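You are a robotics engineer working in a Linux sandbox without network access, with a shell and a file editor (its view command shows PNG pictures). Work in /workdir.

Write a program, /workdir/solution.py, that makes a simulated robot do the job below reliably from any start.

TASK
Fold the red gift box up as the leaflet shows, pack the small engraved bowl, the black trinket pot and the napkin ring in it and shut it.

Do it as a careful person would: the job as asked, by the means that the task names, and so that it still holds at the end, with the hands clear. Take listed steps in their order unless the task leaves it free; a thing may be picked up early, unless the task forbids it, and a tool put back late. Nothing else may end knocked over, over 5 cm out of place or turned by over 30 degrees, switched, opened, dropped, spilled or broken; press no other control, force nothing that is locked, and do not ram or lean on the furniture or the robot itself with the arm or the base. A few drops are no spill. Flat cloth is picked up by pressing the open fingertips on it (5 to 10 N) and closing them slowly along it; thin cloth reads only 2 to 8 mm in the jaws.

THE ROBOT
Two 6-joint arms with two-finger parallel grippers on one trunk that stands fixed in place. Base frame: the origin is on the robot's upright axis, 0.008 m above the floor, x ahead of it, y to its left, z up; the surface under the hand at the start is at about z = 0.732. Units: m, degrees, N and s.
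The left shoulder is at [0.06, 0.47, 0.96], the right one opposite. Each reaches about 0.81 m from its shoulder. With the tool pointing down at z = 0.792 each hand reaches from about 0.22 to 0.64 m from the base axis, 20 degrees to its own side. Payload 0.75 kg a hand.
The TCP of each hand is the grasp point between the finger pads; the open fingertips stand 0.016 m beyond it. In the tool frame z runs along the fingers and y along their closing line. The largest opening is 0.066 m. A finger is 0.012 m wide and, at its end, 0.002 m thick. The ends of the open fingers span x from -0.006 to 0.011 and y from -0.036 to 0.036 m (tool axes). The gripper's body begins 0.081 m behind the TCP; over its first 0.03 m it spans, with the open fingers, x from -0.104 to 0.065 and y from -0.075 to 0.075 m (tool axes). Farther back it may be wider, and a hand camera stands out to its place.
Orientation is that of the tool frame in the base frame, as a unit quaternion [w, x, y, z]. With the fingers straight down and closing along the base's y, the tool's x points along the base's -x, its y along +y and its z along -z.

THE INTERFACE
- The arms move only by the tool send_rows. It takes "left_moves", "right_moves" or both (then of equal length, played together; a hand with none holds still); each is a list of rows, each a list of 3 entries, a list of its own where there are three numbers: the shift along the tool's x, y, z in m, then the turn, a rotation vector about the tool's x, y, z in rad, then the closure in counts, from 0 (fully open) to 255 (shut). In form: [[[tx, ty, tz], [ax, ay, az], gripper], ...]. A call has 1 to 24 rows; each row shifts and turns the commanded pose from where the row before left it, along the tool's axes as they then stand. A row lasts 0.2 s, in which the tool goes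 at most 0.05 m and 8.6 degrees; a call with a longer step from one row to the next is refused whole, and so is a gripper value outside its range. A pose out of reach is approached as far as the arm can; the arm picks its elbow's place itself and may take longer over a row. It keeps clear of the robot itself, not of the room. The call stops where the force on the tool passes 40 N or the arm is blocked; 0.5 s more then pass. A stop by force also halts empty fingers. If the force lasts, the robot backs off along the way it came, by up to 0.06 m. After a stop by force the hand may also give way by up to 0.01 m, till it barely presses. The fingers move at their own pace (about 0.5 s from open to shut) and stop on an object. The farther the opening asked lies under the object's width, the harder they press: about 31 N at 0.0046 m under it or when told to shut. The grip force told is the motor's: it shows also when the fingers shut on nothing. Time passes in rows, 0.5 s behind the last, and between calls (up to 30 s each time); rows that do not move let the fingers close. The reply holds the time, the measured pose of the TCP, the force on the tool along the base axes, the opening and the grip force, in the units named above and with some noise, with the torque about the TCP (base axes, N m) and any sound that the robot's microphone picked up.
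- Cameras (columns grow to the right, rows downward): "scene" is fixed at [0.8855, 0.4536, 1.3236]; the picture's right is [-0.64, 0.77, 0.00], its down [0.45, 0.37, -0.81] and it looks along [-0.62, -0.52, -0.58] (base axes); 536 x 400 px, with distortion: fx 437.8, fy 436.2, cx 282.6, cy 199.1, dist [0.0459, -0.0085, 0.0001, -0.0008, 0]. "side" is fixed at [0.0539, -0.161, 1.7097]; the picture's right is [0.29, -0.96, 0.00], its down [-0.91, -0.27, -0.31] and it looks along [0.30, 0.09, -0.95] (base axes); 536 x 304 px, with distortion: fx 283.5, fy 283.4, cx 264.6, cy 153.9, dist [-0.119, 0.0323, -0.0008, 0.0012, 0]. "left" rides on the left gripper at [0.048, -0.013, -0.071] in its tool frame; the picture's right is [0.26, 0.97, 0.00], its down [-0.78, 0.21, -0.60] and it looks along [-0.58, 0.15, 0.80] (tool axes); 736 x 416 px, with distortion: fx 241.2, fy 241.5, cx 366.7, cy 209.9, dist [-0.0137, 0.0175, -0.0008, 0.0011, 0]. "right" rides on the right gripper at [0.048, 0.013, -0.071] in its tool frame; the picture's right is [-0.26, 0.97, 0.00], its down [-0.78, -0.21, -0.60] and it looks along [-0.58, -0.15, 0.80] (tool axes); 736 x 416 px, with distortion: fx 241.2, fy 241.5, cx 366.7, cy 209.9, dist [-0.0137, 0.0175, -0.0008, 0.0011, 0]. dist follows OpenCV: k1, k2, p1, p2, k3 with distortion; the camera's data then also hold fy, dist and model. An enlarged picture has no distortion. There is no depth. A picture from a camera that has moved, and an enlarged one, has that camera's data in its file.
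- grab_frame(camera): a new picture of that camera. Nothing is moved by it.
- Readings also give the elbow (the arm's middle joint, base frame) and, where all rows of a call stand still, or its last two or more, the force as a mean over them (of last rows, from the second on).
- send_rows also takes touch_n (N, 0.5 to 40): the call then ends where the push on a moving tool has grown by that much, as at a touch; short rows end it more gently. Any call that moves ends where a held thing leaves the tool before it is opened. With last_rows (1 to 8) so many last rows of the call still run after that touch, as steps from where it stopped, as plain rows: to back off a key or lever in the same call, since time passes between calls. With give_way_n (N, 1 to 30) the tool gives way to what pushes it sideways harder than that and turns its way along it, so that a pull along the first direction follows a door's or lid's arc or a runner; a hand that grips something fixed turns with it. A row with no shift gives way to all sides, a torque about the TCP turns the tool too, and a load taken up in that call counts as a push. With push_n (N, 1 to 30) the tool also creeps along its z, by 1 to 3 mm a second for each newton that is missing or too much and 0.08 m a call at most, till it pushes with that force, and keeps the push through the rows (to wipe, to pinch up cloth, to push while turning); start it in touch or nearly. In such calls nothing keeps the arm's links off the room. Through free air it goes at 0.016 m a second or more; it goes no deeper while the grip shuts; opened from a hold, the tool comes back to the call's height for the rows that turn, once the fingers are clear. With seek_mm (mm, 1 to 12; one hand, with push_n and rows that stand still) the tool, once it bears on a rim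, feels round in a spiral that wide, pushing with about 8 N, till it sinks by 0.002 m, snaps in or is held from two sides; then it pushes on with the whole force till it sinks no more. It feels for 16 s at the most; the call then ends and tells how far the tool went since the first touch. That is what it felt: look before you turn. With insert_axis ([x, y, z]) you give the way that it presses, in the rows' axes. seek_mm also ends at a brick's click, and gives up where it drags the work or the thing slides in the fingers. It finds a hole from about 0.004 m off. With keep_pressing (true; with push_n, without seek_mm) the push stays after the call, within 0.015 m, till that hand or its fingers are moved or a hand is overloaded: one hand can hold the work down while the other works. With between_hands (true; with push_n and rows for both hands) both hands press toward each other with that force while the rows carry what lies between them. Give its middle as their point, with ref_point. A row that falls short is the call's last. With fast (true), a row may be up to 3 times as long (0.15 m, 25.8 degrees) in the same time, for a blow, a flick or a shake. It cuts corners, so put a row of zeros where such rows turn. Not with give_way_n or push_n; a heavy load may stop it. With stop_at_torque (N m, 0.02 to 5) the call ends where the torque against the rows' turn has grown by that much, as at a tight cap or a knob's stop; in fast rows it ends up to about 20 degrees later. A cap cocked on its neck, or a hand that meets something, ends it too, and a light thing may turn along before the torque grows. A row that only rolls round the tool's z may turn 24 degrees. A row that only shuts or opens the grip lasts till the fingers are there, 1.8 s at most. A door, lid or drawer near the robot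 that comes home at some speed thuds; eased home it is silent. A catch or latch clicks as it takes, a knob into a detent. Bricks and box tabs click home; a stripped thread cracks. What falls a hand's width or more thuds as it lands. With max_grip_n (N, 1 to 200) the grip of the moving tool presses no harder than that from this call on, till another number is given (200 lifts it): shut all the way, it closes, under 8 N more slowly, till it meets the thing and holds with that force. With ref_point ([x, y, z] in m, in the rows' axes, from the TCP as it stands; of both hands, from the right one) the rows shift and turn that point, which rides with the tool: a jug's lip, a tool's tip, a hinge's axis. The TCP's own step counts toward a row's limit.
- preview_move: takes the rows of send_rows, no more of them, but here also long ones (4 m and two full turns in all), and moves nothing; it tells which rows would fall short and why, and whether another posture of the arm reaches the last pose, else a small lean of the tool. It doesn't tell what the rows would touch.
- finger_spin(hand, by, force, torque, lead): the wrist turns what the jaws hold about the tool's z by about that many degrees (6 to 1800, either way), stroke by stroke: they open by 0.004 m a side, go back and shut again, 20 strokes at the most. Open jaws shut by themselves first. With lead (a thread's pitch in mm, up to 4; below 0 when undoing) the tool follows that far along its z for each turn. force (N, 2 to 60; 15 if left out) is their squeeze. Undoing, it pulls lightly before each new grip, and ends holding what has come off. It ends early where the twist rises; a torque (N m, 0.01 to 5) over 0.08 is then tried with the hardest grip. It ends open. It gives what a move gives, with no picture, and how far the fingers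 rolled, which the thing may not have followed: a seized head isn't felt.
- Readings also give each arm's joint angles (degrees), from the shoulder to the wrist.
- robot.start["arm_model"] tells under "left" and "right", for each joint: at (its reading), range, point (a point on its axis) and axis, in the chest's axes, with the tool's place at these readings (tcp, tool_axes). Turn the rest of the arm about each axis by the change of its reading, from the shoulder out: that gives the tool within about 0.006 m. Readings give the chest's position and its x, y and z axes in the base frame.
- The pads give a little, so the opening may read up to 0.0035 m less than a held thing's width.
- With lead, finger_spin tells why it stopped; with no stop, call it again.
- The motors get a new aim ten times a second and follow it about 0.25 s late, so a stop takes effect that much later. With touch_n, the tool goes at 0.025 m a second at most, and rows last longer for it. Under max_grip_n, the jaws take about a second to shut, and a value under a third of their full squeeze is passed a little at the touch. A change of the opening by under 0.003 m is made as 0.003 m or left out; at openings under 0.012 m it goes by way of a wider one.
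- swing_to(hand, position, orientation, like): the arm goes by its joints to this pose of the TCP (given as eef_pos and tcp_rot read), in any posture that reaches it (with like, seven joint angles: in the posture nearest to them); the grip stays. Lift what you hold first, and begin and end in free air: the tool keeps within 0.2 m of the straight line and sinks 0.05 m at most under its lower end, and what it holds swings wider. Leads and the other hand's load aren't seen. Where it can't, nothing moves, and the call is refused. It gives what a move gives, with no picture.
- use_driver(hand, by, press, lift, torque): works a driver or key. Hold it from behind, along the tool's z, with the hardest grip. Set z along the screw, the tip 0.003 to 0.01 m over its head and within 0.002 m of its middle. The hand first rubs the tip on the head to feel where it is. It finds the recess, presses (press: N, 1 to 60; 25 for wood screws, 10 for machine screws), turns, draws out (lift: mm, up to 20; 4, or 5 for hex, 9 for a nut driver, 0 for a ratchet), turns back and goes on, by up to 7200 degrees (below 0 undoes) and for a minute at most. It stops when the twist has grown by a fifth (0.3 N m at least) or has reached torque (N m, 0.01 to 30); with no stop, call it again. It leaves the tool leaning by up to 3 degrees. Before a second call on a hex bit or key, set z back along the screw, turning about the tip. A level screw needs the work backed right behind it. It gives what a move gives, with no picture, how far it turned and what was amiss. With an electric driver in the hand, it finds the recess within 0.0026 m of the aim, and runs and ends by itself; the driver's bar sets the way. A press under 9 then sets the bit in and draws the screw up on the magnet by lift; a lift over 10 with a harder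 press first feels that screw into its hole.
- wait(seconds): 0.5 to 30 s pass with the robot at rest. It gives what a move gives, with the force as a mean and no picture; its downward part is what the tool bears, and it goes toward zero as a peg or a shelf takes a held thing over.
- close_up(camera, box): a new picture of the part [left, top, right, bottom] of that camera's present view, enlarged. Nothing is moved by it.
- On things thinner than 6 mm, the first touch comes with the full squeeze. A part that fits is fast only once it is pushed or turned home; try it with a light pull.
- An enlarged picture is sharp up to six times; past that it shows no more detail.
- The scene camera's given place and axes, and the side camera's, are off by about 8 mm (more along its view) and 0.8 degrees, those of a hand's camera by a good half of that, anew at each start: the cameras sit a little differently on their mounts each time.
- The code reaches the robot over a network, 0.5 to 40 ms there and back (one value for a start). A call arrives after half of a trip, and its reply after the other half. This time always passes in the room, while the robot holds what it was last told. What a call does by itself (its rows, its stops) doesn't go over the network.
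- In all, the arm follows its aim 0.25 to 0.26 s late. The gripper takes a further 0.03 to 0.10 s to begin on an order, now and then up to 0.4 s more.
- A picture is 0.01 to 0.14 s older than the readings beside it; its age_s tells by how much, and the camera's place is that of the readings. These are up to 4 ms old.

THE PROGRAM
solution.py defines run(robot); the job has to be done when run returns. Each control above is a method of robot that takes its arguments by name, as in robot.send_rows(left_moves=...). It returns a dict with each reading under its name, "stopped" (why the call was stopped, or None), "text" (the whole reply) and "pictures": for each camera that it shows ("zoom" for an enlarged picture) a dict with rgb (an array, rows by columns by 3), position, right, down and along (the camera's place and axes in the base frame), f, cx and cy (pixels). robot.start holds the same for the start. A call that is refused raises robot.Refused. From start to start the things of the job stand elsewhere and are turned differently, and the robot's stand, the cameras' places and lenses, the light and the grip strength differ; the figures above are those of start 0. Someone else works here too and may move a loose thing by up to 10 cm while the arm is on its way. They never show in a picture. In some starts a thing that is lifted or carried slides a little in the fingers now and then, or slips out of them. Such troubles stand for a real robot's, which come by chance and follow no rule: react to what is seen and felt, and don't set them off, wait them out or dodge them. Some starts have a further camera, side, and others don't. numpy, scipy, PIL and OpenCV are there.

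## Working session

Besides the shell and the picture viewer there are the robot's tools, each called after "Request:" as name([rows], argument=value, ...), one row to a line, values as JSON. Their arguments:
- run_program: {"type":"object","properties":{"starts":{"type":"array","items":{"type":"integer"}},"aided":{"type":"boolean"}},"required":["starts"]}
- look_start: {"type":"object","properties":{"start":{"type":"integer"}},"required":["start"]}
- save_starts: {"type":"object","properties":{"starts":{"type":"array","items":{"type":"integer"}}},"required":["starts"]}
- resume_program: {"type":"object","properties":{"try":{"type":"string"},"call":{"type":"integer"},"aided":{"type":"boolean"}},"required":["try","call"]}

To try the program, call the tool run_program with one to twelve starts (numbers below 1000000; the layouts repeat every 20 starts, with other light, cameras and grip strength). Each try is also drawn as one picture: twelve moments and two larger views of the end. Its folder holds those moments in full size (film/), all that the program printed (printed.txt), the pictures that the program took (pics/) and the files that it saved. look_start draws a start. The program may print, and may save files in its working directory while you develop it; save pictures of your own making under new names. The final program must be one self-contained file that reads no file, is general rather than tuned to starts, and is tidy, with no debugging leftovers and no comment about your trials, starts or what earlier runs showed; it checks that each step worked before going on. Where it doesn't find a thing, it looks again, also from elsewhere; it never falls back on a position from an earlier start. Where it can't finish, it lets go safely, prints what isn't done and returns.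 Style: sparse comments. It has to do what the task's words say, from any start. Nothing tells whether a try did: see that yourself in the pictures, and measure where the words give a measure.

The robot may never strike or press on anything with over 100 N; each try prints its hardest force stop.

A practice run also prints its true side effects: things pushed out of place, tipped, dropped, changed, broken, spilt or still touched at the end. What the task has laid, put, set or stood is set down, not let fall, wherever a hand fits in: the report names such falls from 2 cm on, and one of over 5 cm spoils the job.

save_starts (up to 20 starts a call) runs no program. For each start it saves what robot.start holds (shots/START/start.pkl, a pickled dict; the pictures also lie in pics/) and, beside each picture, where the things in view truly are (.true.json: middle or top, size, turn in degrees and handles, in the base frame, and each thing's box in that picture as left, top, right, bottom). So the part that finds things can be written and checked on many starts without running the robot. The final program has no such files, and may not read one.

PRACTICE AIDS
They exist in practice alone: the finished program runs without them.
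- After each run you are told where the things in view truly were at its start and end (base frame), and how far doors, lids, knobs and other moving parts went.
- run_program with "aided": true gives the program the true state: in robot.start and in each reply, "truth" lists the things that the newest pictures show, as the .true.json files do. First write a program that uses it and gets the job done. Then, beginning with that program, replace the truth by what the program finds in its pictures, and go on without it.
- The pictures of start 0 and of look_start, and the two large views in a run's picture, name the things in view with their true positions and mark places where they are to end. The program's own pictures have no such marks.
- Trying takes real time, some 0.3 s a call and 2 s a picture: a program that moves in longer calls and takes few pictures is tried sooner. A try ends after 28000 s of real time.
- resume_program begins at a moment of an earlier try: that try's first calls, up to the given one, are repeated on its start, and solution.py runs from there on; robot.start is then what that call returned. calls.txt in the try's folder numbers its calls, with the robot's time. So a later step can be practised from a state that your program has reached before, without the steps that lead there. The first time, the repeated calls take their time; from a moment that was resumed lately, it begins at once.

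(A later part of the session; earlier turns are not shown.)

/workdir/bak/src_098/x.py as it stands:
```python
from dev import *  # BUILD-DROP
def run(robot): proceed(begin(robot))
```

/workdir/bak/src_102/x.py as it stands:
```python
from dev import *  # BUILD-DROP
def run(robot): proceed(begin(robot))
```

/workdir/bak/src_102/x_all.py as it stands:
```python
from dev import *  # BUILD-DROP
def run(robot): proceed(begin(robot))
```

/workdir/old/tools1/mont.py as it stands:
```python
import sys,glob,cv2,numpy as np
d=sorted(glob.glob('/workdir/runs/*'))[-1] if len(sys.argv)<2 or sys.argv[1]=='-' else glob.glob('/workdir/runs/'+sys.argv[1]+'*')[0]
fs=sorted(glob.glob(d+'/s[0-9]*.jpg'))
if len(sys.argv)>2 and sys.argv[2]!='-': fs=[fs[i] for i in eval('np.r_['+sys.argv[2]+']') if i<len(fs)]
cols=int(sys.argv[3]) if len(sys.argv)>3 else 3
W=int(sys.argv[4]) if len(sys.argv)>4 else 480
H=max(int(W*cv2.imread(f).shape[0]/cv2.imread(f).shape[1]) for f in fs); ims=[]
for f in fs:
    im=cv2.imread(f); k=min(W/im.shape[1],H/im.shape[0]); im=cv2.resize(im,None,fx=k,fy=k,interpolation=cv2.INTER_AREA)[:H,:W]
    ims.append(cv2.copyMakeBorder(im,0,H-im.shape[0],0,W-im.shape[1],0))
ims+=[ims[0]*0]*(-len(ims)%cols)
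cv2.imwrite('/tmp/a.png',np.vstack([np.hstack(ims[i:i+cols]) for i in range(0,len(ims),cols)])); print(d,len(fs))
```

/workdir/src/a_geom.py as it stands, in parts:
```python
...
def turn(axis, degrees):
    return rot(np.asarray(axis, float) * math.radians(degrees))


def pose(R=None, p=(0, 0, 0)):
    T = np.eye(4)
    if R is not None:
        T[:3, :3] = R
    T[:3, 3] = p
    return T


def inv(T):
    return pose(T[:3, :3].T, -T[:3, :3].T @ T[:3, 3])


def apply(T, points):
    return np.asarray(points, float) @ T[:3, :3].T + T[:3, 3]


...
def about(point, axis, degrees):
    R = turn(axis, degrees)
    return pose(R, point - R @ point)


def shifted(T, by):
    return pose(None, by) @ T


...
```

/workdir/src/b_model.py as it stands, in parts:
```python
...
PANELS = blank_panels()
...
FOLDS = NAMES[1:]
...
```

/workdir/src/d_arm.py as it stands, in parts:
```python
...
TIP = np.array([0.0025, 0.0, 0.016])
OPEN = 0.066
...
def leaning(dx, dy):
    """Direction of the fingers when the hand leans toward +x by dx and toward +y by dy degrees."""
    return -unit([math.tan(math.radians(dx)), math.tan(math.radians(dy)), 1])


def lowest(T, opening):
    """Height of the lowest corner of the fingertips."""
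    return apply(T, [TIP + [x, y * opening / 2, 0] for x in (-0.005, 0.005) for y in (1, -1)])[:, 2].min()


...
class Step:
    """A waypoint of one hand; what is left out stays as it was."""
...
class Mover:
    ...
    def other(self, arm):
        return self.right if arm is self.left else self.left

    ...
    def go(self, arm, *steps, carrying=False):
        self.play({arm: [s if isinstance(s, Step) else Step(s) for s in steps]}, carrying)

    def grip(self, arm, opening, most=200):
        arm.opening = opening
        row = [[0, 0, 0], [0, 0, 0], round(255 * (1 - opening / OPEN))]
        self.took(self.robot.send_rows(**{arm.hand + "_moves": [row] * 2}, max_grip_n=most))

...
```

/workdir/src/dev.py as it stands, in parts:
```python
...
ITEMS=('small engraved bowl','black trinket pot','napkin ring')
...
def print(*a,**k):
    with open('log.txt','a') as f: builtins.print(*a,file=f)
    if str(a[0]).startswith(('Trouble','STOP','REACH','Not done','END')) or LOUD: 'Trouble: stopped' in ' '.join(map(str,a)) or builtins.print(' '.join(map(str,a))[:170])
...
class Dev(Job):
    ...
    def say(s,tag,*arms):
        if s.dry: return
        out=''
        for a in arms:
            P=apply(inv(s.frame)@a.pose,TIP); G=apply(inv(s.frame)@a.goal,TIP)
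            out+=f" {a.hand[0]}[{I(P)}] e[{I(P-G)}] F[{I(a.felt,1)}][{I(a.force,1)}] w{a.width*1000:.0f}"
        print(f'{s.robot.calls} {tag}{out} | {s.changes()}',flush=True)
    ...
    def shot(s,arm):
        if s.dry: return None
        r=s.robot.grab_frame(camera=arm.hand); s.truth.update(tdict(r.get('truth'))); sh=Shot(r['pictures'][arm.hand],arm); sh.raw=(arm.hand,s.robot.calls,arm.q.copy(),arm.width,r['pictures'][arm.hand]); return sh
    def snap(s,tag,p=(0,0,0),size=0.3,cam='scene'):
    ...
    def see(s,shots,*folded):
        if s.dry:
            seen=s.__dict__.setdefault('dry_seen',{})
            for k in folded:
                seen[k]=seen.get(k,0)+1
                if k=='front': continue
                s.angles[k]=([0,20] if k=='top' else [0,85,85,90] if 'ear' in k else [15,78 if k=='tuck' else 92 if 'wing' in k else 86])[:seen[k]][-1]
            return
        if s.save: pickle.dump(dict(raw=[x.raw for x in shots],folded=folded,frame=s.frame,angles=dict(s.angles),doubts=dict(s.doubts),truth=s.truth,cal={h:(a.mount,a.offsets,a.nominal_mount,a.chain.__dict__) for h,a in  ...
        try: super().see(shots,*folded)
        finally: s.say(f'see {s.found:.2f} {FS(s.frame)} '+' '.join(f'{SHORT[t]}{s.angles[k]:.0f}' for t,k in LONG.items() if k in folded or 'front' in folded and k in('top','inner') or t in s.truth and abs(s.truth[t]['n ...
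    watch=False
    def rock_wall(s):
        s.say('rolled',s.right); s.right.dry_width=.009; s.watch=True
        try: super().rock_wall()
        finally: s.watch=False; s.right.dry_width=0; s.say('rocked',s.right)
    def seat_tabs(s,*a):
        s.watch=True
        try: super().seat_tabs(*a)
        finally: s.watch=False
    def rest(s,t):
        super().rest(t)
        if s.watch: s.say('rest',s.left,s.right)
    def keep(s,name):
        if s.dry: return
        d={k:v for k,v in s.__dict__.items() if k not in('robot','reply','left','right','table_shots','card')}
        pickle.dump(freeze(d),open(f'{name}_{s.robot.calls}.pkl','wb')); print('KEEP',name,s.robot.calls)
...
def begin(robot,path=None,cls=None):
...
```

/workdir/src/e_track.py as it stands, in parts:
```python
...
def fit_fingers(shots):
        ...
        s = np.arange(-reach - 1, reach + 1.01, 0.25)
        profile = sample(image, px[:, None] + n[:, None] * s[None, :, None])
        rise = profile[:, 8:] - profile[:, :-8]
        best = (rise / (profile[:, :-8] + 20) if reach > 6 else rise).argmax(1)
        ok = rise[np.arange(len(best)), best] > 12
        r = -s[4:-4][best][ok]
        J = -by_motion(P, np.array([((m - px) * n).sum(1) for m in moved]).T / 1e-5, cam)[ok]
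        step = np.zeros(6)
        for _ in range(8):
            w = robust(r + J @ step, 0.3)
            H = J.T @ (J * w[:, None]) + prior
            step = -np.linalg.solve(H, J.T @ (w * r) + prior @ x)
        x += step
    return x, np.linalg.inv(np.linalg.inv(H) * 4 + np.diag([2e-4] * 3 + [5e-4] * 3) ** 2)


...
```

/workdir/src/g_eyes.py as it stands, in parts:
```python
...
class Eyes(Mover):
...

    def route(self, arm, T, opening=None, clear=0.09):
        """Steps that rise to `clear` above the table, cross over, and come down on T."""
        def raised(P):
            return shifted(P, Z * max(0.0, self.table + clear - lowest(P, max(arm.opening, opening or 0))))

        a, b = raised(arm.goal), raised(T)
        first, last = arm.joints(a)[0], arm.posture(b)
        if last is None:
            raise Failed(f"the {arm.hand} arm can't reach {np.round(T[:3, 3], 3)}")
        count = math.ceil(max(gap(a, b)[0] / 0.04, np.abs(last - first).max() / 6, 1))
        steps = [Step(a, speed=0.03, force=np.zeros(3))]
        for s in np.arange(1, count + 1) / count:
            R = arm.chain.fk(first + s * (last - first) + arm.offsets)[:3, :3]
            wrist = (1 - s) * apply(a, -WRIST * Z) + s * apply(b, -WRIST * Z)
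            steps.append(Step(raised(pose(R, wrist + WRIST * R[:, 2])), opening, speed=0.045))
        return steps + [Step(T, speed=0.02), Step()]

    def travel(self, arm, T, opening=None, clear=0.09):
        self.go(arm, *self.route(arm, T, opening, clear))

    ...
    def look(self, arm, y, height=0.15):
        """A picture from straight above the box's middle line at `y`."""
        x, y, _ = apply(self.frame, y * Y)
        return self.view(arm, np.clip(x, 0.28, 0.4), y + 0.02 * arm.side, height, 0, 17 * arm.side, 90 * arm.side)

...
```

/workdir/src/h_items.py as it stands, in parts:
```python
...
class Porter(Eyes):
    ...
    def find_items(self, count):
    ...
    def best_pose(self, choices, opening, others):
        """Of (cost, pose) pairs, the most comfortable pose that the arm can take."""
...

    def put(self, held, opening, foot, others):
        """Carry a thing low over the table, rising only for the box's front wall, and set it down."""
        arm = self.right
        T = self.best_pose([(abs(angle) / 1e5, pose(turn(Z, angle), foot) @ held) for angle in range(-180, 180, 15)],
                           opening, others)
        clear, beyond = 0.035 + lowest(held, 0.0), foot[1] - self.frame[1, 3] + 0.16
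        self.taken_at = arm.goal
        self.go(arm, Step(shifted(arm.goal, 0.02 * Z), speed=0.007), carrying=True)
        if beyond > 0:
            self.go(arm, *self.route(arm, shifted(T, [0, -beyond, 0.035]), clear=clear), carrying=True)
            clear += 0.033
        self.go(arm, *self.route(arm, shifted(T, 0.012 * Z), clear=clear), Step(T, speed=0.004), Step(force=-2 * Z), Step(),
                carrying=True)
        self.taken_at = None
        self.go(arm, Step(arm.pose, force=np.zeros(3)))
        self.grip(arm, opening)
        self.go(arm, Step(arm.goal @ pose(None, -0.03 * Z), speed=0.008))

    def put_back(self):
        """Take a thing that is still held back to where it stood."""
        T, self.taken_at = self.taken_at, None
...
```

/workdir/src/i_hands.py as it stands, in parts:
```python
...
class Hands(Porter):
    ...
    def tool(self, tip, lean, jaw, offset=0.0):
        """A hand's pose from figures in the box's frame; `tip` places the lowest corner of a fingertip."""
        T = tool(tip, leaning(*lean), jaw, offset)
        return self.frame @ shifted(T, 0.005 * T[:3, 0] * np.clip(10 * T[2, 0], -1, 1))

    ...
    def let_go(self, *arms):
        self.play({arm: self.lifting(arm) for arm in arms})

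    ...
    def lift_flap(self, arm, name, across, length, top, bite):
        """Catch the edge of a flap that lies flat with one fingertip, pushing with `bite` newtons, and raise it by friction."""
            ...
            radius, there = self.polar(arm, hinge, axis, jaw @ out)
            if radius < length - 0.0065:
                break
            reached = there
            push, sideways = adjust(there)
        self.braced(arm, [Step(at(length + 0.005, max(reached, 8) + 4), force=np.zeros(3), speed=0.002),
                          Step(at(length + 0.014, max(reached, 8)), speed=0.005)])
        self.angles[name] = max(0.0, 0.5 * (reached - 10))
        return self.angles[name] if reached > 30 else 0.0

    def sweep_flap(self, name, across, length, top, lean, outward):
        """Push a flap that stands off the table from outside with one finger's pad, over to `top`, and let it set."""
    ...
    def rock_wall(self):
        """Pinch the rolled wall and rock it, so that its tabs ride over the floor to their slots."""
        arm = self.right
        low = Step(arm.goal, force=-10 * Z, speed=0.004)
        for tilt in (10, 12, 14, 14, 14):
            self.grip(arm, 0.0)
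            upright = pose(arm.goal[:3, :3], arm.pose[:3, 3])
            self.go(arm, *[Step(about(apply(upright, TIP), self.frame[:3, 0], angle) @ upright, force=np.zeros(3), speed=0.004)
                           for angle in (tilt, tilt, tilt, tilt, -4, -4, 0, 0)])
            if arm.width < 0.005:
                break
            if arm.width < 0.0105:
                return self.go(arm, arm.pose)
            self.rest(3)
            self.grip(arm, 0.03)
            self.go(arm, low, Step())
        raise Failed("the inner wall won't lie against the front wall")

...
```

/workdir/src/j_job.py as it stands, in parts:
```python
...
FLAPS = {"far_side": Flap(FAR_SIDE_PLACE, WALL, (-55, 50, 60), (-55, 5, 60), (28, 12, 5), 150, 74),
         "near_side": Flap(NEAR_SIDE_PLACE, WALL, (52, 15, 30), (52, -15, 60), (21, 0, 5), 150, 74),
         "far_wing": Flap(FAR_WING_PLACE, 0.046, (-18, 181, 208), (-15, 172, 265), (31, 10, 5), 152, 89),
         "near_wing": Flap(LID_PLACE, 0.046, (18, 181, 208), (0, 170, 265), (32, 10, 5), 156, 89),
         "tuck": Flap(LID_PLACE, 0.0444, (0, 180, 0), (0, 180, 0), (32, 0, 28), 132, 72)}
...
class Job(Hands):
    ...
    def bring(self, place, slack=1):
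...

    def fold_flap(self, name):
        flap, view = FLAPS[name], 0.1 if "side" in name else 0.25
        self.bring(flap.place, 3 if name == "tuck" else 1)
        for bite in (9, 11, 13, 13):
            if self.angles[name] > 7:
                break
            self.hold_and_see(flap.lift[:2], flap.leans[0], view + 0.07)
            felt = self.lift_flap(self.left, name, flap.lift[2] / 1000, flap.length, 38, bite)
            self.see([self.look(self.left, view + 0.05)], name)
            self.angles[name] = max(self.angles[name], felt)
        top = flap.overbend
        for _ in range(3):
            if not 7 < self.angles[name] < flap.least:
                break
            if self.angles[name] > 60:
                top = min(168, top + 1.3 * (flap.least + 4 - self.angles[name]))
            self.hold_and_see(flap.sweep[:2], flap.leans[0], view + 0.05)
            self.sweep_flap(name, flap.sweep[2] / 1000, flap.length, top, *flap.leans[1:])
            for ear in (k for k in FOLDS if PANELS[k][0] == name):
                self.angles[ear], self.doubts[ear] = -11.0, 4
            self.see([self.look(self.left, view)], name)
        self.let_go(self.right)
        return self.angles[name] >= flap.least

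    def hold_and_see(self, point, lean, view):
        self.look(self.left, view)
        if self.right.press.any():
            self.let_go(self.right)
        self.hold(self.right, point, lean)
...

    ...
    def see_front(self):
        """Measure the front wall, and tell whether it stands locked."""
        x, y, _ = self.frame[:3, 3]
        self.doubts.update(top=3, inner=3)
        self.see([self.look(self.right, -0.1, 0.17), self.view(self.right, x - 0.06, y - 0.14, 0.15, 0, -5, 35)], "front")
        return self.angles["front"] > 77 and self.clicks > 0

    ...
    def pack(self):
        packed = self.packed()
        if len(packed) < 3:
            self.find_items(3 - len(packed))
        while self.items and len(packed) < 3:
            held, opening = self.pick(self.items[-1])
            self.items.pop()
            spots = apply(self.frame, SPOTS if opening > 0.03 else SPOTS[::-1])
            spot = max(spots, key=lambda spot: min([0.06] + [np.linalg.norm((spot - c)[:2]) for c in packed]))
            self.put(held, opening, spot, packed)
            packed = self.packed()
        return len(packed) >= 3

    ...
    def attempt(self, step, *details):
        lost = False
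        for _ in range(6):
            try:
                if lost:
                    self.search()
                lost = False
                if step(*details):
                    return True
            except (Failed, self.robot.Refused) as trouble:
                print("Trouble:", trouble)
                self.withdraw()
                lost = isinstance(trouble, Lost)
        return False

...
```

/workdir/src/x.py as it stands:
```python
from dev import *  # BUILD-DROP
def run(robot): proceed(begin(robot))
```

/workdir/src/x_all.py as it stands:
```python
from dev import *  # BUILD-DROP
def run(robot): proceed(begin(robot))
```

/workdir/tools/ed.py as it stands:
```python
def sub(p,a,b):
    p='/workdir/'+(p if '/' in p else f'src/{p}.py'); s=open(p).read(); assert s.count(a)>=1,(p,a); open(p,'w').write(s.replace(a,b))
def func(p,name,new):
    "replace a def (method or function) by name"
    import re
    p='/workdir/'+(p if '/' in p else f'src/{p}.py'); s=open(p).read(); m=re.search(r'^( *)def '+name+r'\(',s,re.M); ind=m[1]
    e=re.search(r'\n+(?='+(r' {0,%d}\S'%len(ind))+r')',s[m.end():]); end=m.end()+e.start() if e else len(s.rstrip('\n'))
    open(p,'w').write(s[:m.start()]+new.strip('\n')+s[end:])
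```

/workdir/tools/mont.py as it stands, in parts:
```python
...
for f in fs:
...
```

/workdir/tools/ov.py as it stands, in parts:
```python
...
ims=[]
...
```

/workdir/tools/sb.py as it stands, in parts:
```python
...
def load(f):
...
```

View /tmp/a.png

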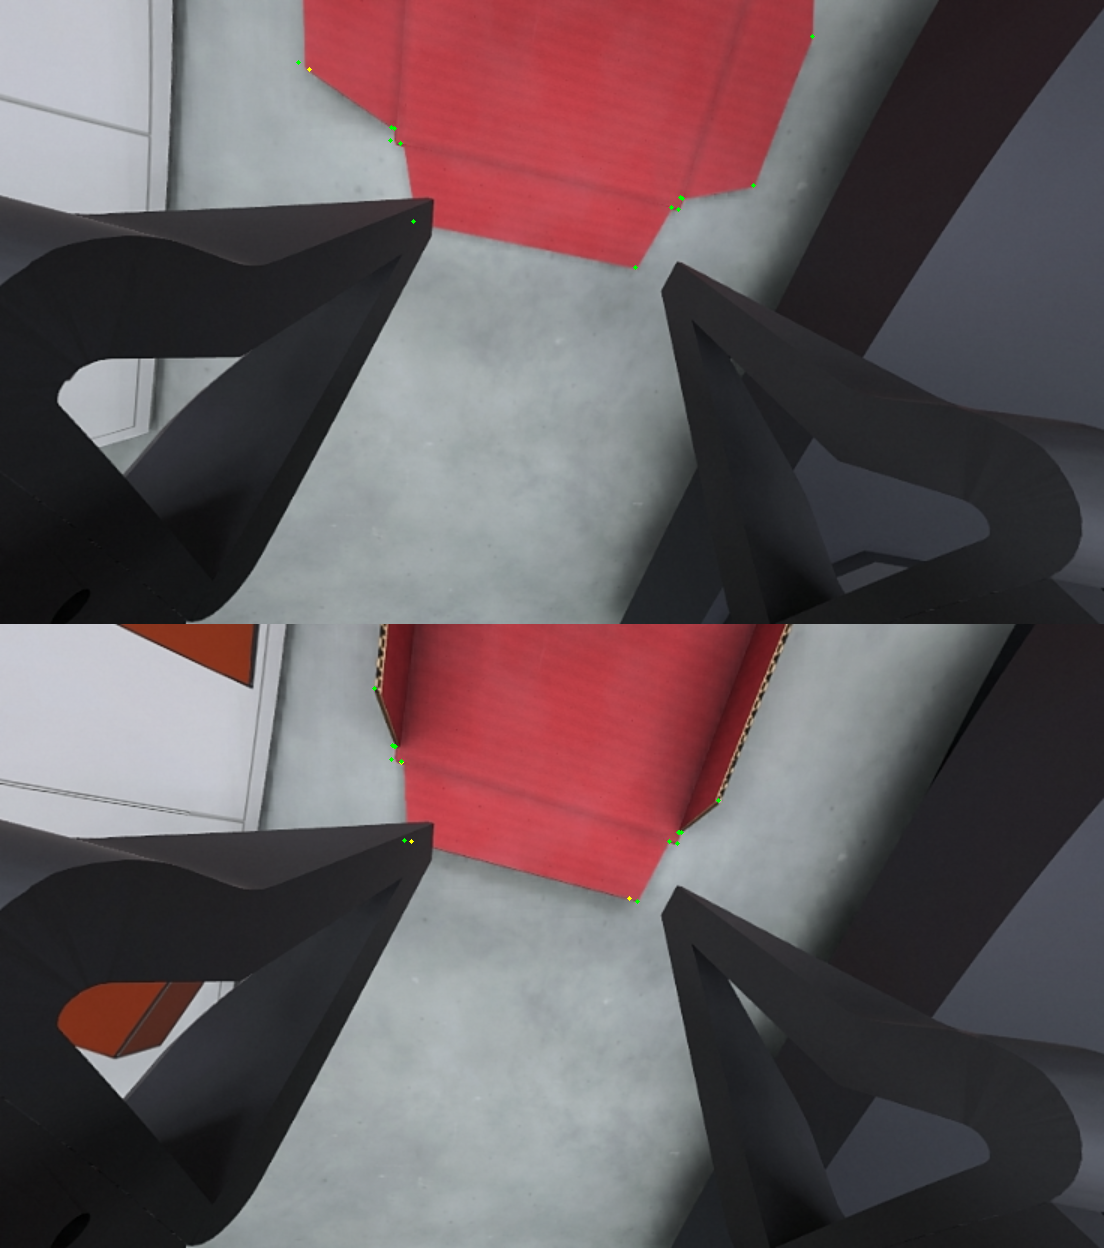

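```bash
cd /workdir; PYTHONPATH=tools python3 - <<'E'
from ed import *
func('j_job','fold_flap','''    def fold_flap(self, name):
        flap, view = FLAPS[name], 0.1 if "side" in name else 0.25
        self.bring(flap.place, 3 if name == "tuck" else 1)
        top = flap.overbend
        for bite in (9, 11, 13, 13):
            if self.angles[name] >= flap.least:
                break
            if self.angles[name] < 25:
                self.hold_and_see(flap.lift[:2], flap.leans[0], view + 0.07)
                self.lift_flap(self.left, name, flap.lift[2] / 1000, flap.length, 38, bite)
            elif self.angles[name] > 60:
                top = min(168, top + 1.3 * (flap.least + 4 - self.angles[name]))
            self.hold_and_see(flap.sweep[:2], flap.leans[0], view + 0.05)
            self.sweep_flap(name, flap.sweep[2] / 1000, flap.length, top, *flap.leans[1:])
            for ear in (k for k in FOLDS if PANELS[k][0] == name):
                self.angles[ear], self.doubts[ear] = -11.0, 4
            self.see([self.look(self.left, view)], name)
        self.let_go(self.right)
        return self.angles[name] >= flap.least
''')
sub('i_hands','''        return self.angles[name] if reached > 30 else 0.0
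''','')
sub('i_hands','return self.go(arm, arm.pose)','return self.go(arm, Step(arm.pose, force=-4 * Z))')
sub('j_job','self.angles["front"] > 77 and','self.angles["front"] > 72 and')
sub('j_job','for _ in range(6):','for _ in range(8):')
E
python3 - <<'E'
import pickle,glob,json
for f in sorted(glob.glob('runs/10[123]*/01_*.pkl')):
    d=pickle.load(open(f,'rb')); print(f[14:17],[ (d['truth'][k]['tilt'],[round(v*1000) for v in d['truth'][k]['size']]) for k in('small engraved bowl','black trinket pot','napkin ring') if k in d['truth']])
E
for d in runs/10[23]*; do echo ${d:14} $(grep -oE '(fS|nS|fW|nW|K)-?[0-9]+ \|.*' $d/log.txt | grep -oE '(fS|nS|fW|nW|K)=[0-9]+' | grep -E '=([0-9]|[1-6][0-9])$'); done
```

```text
215 [(0, [61, 61, 23]), (0, [54, 54, 24]), (0, [44, 44, 25])]
217 [(0, [59, 59, 25]), (0, [51, 51, 23]), (0, [46, 46, 26])]
218 [(0, [54, 54, 22]), (0, [54, 54, 24]), (0, [46, 46, 25])]
308 [(0, [56, 56, 24]), (0, [50, 50, 22]), (0, [45, 45, 26])]
310 [(0, [54, 54, 25]), (0, [54, 54, 24]), (0, [47, 47, 23])]
311 [(0, [61, 61, 23]), (0, [48, 48, 22]), (0, [45, 45, 23])]
200 [(0, [55, 55, 26]), (0, [53, 53, 23]), (0, [43, 43, 23])]
207 [(0, [61, 61, 23]), (0, [46, 46, 23]), (0, [49, 49, 23])]
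217 [(0, [59, 59, 25]), (0, [51, 51, 23]), (0, [46, 46, 26])]
218 [(0, [54, 54, 22]), (0, [54, 54, 24]), (0, [46, 46, 25])]
400 [(0, [55, 55, 26]), (0, [53, 53, 23]), (0, [43, 43, 23])]
402 [(0, [56, 56, 25]), (0, [54, 54, 25]), (0, [45, 45, 25])]
404 [(0, [59, 59, 24]), (0, [48, 48, 22]), (0, [47, 47, 23])]
406 [(0, [57, 57, 25]), (0, [52, 52, 22]), (0, [42, 42, 24])]
407 [(0, [61, 61, 23]), (0, [46, 46, 23]), (0, [49, 49, 23])]
409 [(0, [57, 57, 24]), (0, [50, 50, 23]), (0, [49, 49, 24])]
412 [(0, [55, 55, 25]), (0, [52, 52, 25]), (0, [46, 46, 23])]
413 [(0, [54, 54, 23]), (0, [51, 51, 23]), (0, [43, 43, 23])]
200 fS=17 nS=13 fW=13 fW=26 nW=14 K=18
207 fS=10 nS=10 fW=12 fW=24 nW=12 K=16
217 fS=16 nS=18 fW=19 nW=21 K=17
218 fS=16 nS=18 fW=20 nW=21 K=17
400 fS=16 nS=20
402 fS=11 nS=18 fW=12 fW=24 fW=26 fW=27 fW=28 nW=18 K=17
404 fS=18 nS=18 fW=18 nW=24 K=19
406 fS=16 nS=13 fW=12 nW=17 K=19
407 fS=18 nS=20 fW=16 nW=24 K=18
409 fS=16 nS=18 fW=12 fW=24 nW=17 K=19
412 fS=15 nS=13 fW=17 nW=25 K=19
413 fS=16 nS=16 fW=16 nW=20 K=16
```

```bash
cd /workdir; sed -n '44,52p;70,79p' runs/103_start407/calls.txt | paste -sd' '; grep -l 'put row' runs/*/log.txt runs/*/printed.txt; grep -c 'left the tool' runs/099*/printed.txt; grep -h 'put row\|isn.t where\|missed' runs/0[789]*/log.txt runs/10*/log.txt runs/099*/printed.txt | sort | uniq -c; python3 - <<'E'
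import cv2,numpy as np,glob
fs=sorted(glob.glob('/workdir/runs/103_start407/pics/*_right.png'))
print([f[-13:-10] for f in fs[:40]])
E
```

```text
44 80.5 s grab_frame 45 82.3 s send_rows 46 82.4 s grab_frame 47 84.1 s send_rows 48 85.8 s send_rows 49 86.9 s send_rows 50 88.0 s send_rows 51 89.8 s send_rows 52 90.5 s swing_to 70 118.8 s send_rows 71 118.8 s grab_frame 72 120.7 s send_rows 73 120.8 s grab_frame 74 122.5 s send_rows 75 124.1 s send_rows 76 125.3 s send_rows 77 127.6 s send_rows 78 129.3 s send_rows 79 130.1 s swing_to
runs/103_start407/log.txt
runs/103_start407/printed.txt
runs/099_start306/printed.txt:0
runs/099_start308/printed.txt:0
runs/099_start309/printed.txt:0
runs/099_start310/printed.txt:0
runs/099_start311/printed.txt:0
runs/099_start313/printed.txt:0
      1 STOP 50 clear_table>put row 1 (right hand): the held thing left the tool
      1 STOP 77 clear_table>put row 7 (right hand): the held thing left the tool
     10 Trouble: a thing isn't where it was
     29 Trouble: the box isn't where it was
['000', '024', '026', '028', '031', '033', '036', '039', '041', '043', '046', '048', '050', '053', '055', '057', '072', '074', '076', '079', '081', '083', '086', '088', '090', '104', '107', '109', '111', '113', '116', '118', '120', '122', '133', '135', '146', '148', '158', '160']
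```

```bash
cd /workdir; PYTHONPATH=tools python3 - <<'E'
from ed import *
func('h_items','put','''    def put(self, held, opening, foot, others):
        """Carry a thing slowly and low, rising only for other things and the box's front wall, and set it down."""
        arm = self.right
        T = self.best_pose([(abs(angle) / 1e5, pose(turn(Z, angle), foot) @ held) for angle in range(-180, 180, 15)],
                           opening, others)
        way = np.linspace((arm.goal @ inv(held))[:2, 3], foot[:2], 30)
        crowded = any(np.linalg.norm(way - other[:2], axis=1).min() < 0.085 for other in others)
        clear, beyond = lowest(held, 0.0) + (0.035 if crowded else 0.016), foot[1] - self.frame[1, 3] + 0.16
        self.taken_at = arm.goal
        self.go(arm, Step(shifted(arm.goal, 0.016 * Z), speed=0.007), carrying=True)
        if beyond > 0:
            self.go(arm, *self.route(arm, shifted(T, [0, -beyond, 0.025]), None, clear, 0.02), carrying=True)
            clear = lowest(held, 0.0) + 0.068
        self.go(arm, *self.route(arm, shifted(T, 0.012 * Z), None, clear, 0.02), Step(T, speed=0.004), Step(force=-2 * Z),
                Step(), carrying=True)
        self.taken_at = None
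        self.go(arm, Step(arm.pose, force=np.zeros(3)))
        self.grip(arm, opening)
        self.go(arm, Step(arm.goal @ pose(None, -0.03 * Z), speed=0.008))
''')
sub('g_eyes','def route(self, arm, T, opening=None, clear=0.09):','def route(self, arm, T, opening=None, clear=0.09, speed=0.045):')
sub('g_eyes','opening, speed=0.045))','opening, speed=speed))')
sub('j_job','self.put(held, opening, spot, packed)','self.put(held, opening, spot, packed + self.items)')
E
cat > src/x_flip.py <<'E'
from dev import *  # BUILD-DROP
def run(robot):
    s=begin(robot,'103_start409/01'); arm=s.right
    s.find_items(3)
    c=min(s.items,key=lambda c:np.linalg.norm(c[:2]-s.truth[ITEMS[0]]['centre'][:2]))
    r=0.027; way=-Y
    def at(lean,up,dy=0):
        along=turn(np.cross(Z,way),lean)@-Z
        return tool(c+r*way+0.012*along+up*Z+dy*Y,along,Y)
    s.travel(arm,at(-25,0.04),0.03); s.go(arm,Step(at(-25,0,0.004),speed=0.008)); s.grip(arm,0.0)
    s.go(arm,at(-25,0.04),at(30,0.06),at(75,0.05),Step()); s.snap('held',apply(inv(s.frame),c),0.3)
    s.grip(arm,0.05); s.go(arm,at(75,0.06,-0.03)); s.travel(arm,at(0,0.12),OPEN); s.snap('dropped',apply(inv(s.frame),c),0.3)
    s.shot(arm); s.say('flipped'); s.keep('f')
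E
cp src/x_flip.py src/x.py; ./bb; ls runs/103_start409/01_*
```

```text
runs/103_start409/01_28.pkl
```

```bash
cd /workdir; cat > src/x_flip.py <<'E'
from dev import *  # BUILD-DROP
def run(robot):
    s=begin(robot,'103_start409/01'); arm=s.right
    s.find_items(3)
    c=min(s.items,key=lambda c:np.linalg.norm(c[:2]-s.truth[ITEMS[0]]['centre'][:2]))
    T=tool(c+0.027*Y+0.01*leaning(0,25),leaning(0,25),Y)
    def at(a,up,dy=0,dx=0): return shifted(about(apply(T,TIP),X,a)@T,[dx,dy,up])
    s.travel(arm,T@pose(None,-0.04*Z),0.024); s.go(arm,Step(T,speed=0.008)); s.grip(arm,0.0)
    s.go(arm,at(0,0.05),at(50,0.07),at(112,0.075,0,0.0),Step()); s.snap('held',apply(inv(s.frame),c),0.3)
    s.grip(arm,0.05); s.go(arm,at(100,0.1,-0.03),at(25,0.12)); s.snap('dropped',apply(inv(s.frame),c),0.3)
    s.shot(arm); s.say('flipped'); s.keep('f')
E
cp src/x_flip.py src/x.py; ./bb
```

```text
(no output)
```

Request:
resume_program(try="103_start409", call=28, aided=true)

```text
start 409: the program ran to its end; ended at 90 s after 23 calls; force stops 0; side effects: none; picture: runs/104_start409/film.png
truly, at the start (base frame, m): red gift box middle [0.425, 0.116, 0.738], turned -10.0 degrees; small engraved bowl middle [0.384, -0.183, 0.749], turned 156.0 degrees; red gift box inside top [0.425, 0.117, 0.74], turned -10.0 degrees; black trinket pot middle [0.457, -0.283, 0.749], turned -170.0 degrees; napkin ring middle [0.514, -0.187, 0.749], turned -57.0 degrees; red gift box left front ear middle [0.284, 0.027, 0.738], turned to -0.0 degrees (shut 90.0, open 0.0); red gift box left side middle [0.304, 0.138, 0.738], turned to 0.0 degrees (shut 90.0, open 0.0); red gift box inner wall middle [0.394, -0.054, 0.738], turned to -0.0 degrees (shut 90.0, open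 0.0); red gift box front wall middle [0.405, 0.004, 0.738], turned to -0.0 degrees (shut 90.0, open 0.0); red gift box wall top middle [0.399, -0.025, 0.738], turned to -0.0 degrees (shut 90.0, open 0.0); red gift box left back ear middle [0.324, 0.249, 0.738], turned to 0.0 degrees (shut 90.0, open 0.0); red gift box back wall middle [0.445, 0.227, 0.738], turned to -0.0 degrees (shut 90.0, open 0.0); red gift box right front ear middle [0.526, -0.017, 0.738], turned to -0.0 degrees (shut 90.0, open 0.0); red gift box right side middle [0.546, 0.094, 0.738], turned to 0.0 degrees (shut 90.0, open 0.0); red gift box left lid wing middle [0.355, 0.357, 0.738], turned to 0.0 degrees (shut 90.0, open 0.0); red gift box right back ear middle [0.566, 0.204, 0.738], turned to 0.0 degrees (shut 90.0, open 0.0)
truly, at the end (base frame, m): red gift box middle [0.425, 0.116, 0.738], turned -10.0 degrees; small engraved bowl middle [0.395, -0.155, 0.749], turned -172.0 degrees; red gift box inside top [0.425, 0.117, 0.74], turned -10.0 degrees; black trinket pot middle [0.457, -0.283, 0.749], turned -170.0 degrees; napkin ring middle [0.514, -0.187, 0.749], turned -57.0 degrees; red gift box inner wall middle [0.394, -0.054, 0.738], turned to -0.0 degrees (shut 90.0, open 0.0); red gift box wall top middle [0.399, -0.025, 0.738], turned to -0.0 degrees (shut 90.0, open 0.0); red gift box front wall middle [0.405, 0.004, 0.738], turned to -0.0 degrees (shut 90.0, open 0.0); red gift box left lid wing middle [0.355, 0.357, 0.738], turned to 0.0 degrees (shut 90.0, open 0.0); red gift box right front ear middle [0.526, -0.017, 0.738], turned to -0.0 degrees (shut 90.0, open 0.0); red gift box left front ear middle [0.284, 0.027, 0.738], turned to -0.0 degrees (shut 90.0, open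 0.0); red gift box left back ear middle [0.324, 0.249, 0.738], turned to 0.0 degrees (shut 90.0, open 0.0); red gift box lid middle [0.465, 0.333, 0.738], turned to 0.0 degrees (shut 90.0, open 0.0); red gift box lid flap middle [0.483, 0.435, 0.738], turned to 0.0 degrees (shut 90.0, open 0.0); red gift box back wall middle [0.445, 0.227, 0.738], turned to -0.0 degrees (shut 90.0, open 0.0); red gift box left side middle [0.304, 0.138, 0.738], turned to 0.0 degrees (shut 90.0, open 0.0)
truly, parts that move: red gift box left front ear turns from 90 (shut) to 0 (open) degrees: -0 at the start, -0 to -0 on the way, -0 at the end; red gift box left side turns from 90 (shut) to 0 (open) degrees: 0 at the start, 0 to 0 on the way, 0 at the end; red gift box inner wall turns from 90 (shut) to 0 (open) degrees: -0 at the start, -0 to -0 on the way, -0 at the end; red gift box front wall turns from 90 (shut) to 0 (open) degrees: -0 at the start, -0 to -0 on the way, -0 at the end; red gift box wall top turns from 90 (shut) to 0 (open) degrees: -0 at the start, -0 to -0 on the way, -0 at the end; red gift box left back ear turns from 90 (shut) to 0 (open) degrees: 0 at the start, 0 to 0 on the way, 0 at the end; red gift box back wall turns from 90 (shut) to 0 (open) degrees: -0 at the start, -0 to -0 on the way, -0 at the end; red gift box right front ear turns from 90 (shut) to 0 (open) degrees: -0 at the start, -0 to -0 on the way, -0 at the end
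```

```bash
cd /workdir; cat runs/104_start409/log.txt | cut -c1-250; python3 tools/mont.py 104 - 2 450
```

```text
rims 7 0.87@386,-174r27 0.80@516,-176r22 0.75@458,-270r26 0.39@614,2r31 0.33@280,24r25
51 flipped | bowl=395,-155,749 box=425,116,738y-10 pot=457,-283,749 ring=514,-187,749
KEEP f 51
/workdir/runs/104_start409 2
```

View /tmp/a.png

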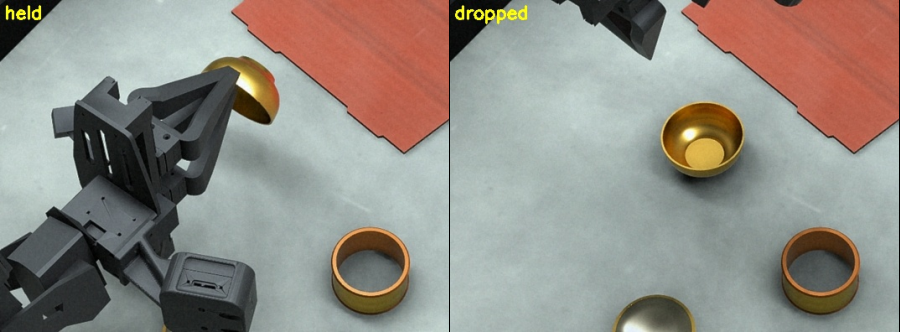

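```bash
cd /workdir; cp src/x_all.py src/x.py; python3 - <<'E'
s=open('/workdir/src/dev.py').read()
s=s.replace("[0,85,85,90] if 'ear' in k else [15,78 if k=='tuck' else 92 if 'wing' in k else 86]","[0,85,85,90] if '_ear' in k else [78 if k=='tuck' else 92 if 'wing' in k else 86]")
s=s.replace("    watch=False\n","    watch=False\n    def lift_flap(s,arm,name,*a):\n        super().lift_flap(arm,name,*a)\n        if not s.dry: print('lifted',name,round(s.angles[name]))\n",1)
open('/workdir/src/dev.py','w').write(s)
E
./b '[0,11]' | grep -v 'fing=.$' | grep -v 'hands=2[2-5]$' | grep -v wing; cat log.txt | grep -i 'trouble\|not done'; rm -f log.txt
```

```text
0 the front ears view  : lbody=13
0 the front ears hold  : lbody=13
0 the front ears fold_ear travel : lbody=13 lfing=2 rcplate=31
0 the front ears fold_ears  : lbody=13
0 the front wall drag travel : lcplate=29
0 the front wall crease_top  : rbody=4
0 the front wall rock_wall  : rbody=15
0 the front wall seat_tabs  : lcplate=27 hands=19
0 packing view  : rreach=16
0 shutting the lid raise_lid  : lbody=7
0 rows 4607
11 making room pick  : rcplate=23
11 the front ears view  : lbody=13
11 the front ears hold  : lbody=13
11 the front ears fold_ear travel : lbody=13 lfing=2 rcplate=31
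11 the front ears fold_ears  : lbody=13
11 the front wall crease_top  : rbody=4
11 the front wall rock_wall  : rbody=15
11 the front wall seat_tabs  : lcplate=27 hands=19
11 the back wall raise_lid  : lbody=14
11 packing put  : rbody=14 rpitch=15
11 shutting the lid raise_lid  : lbody=7
11 rows 4702
```

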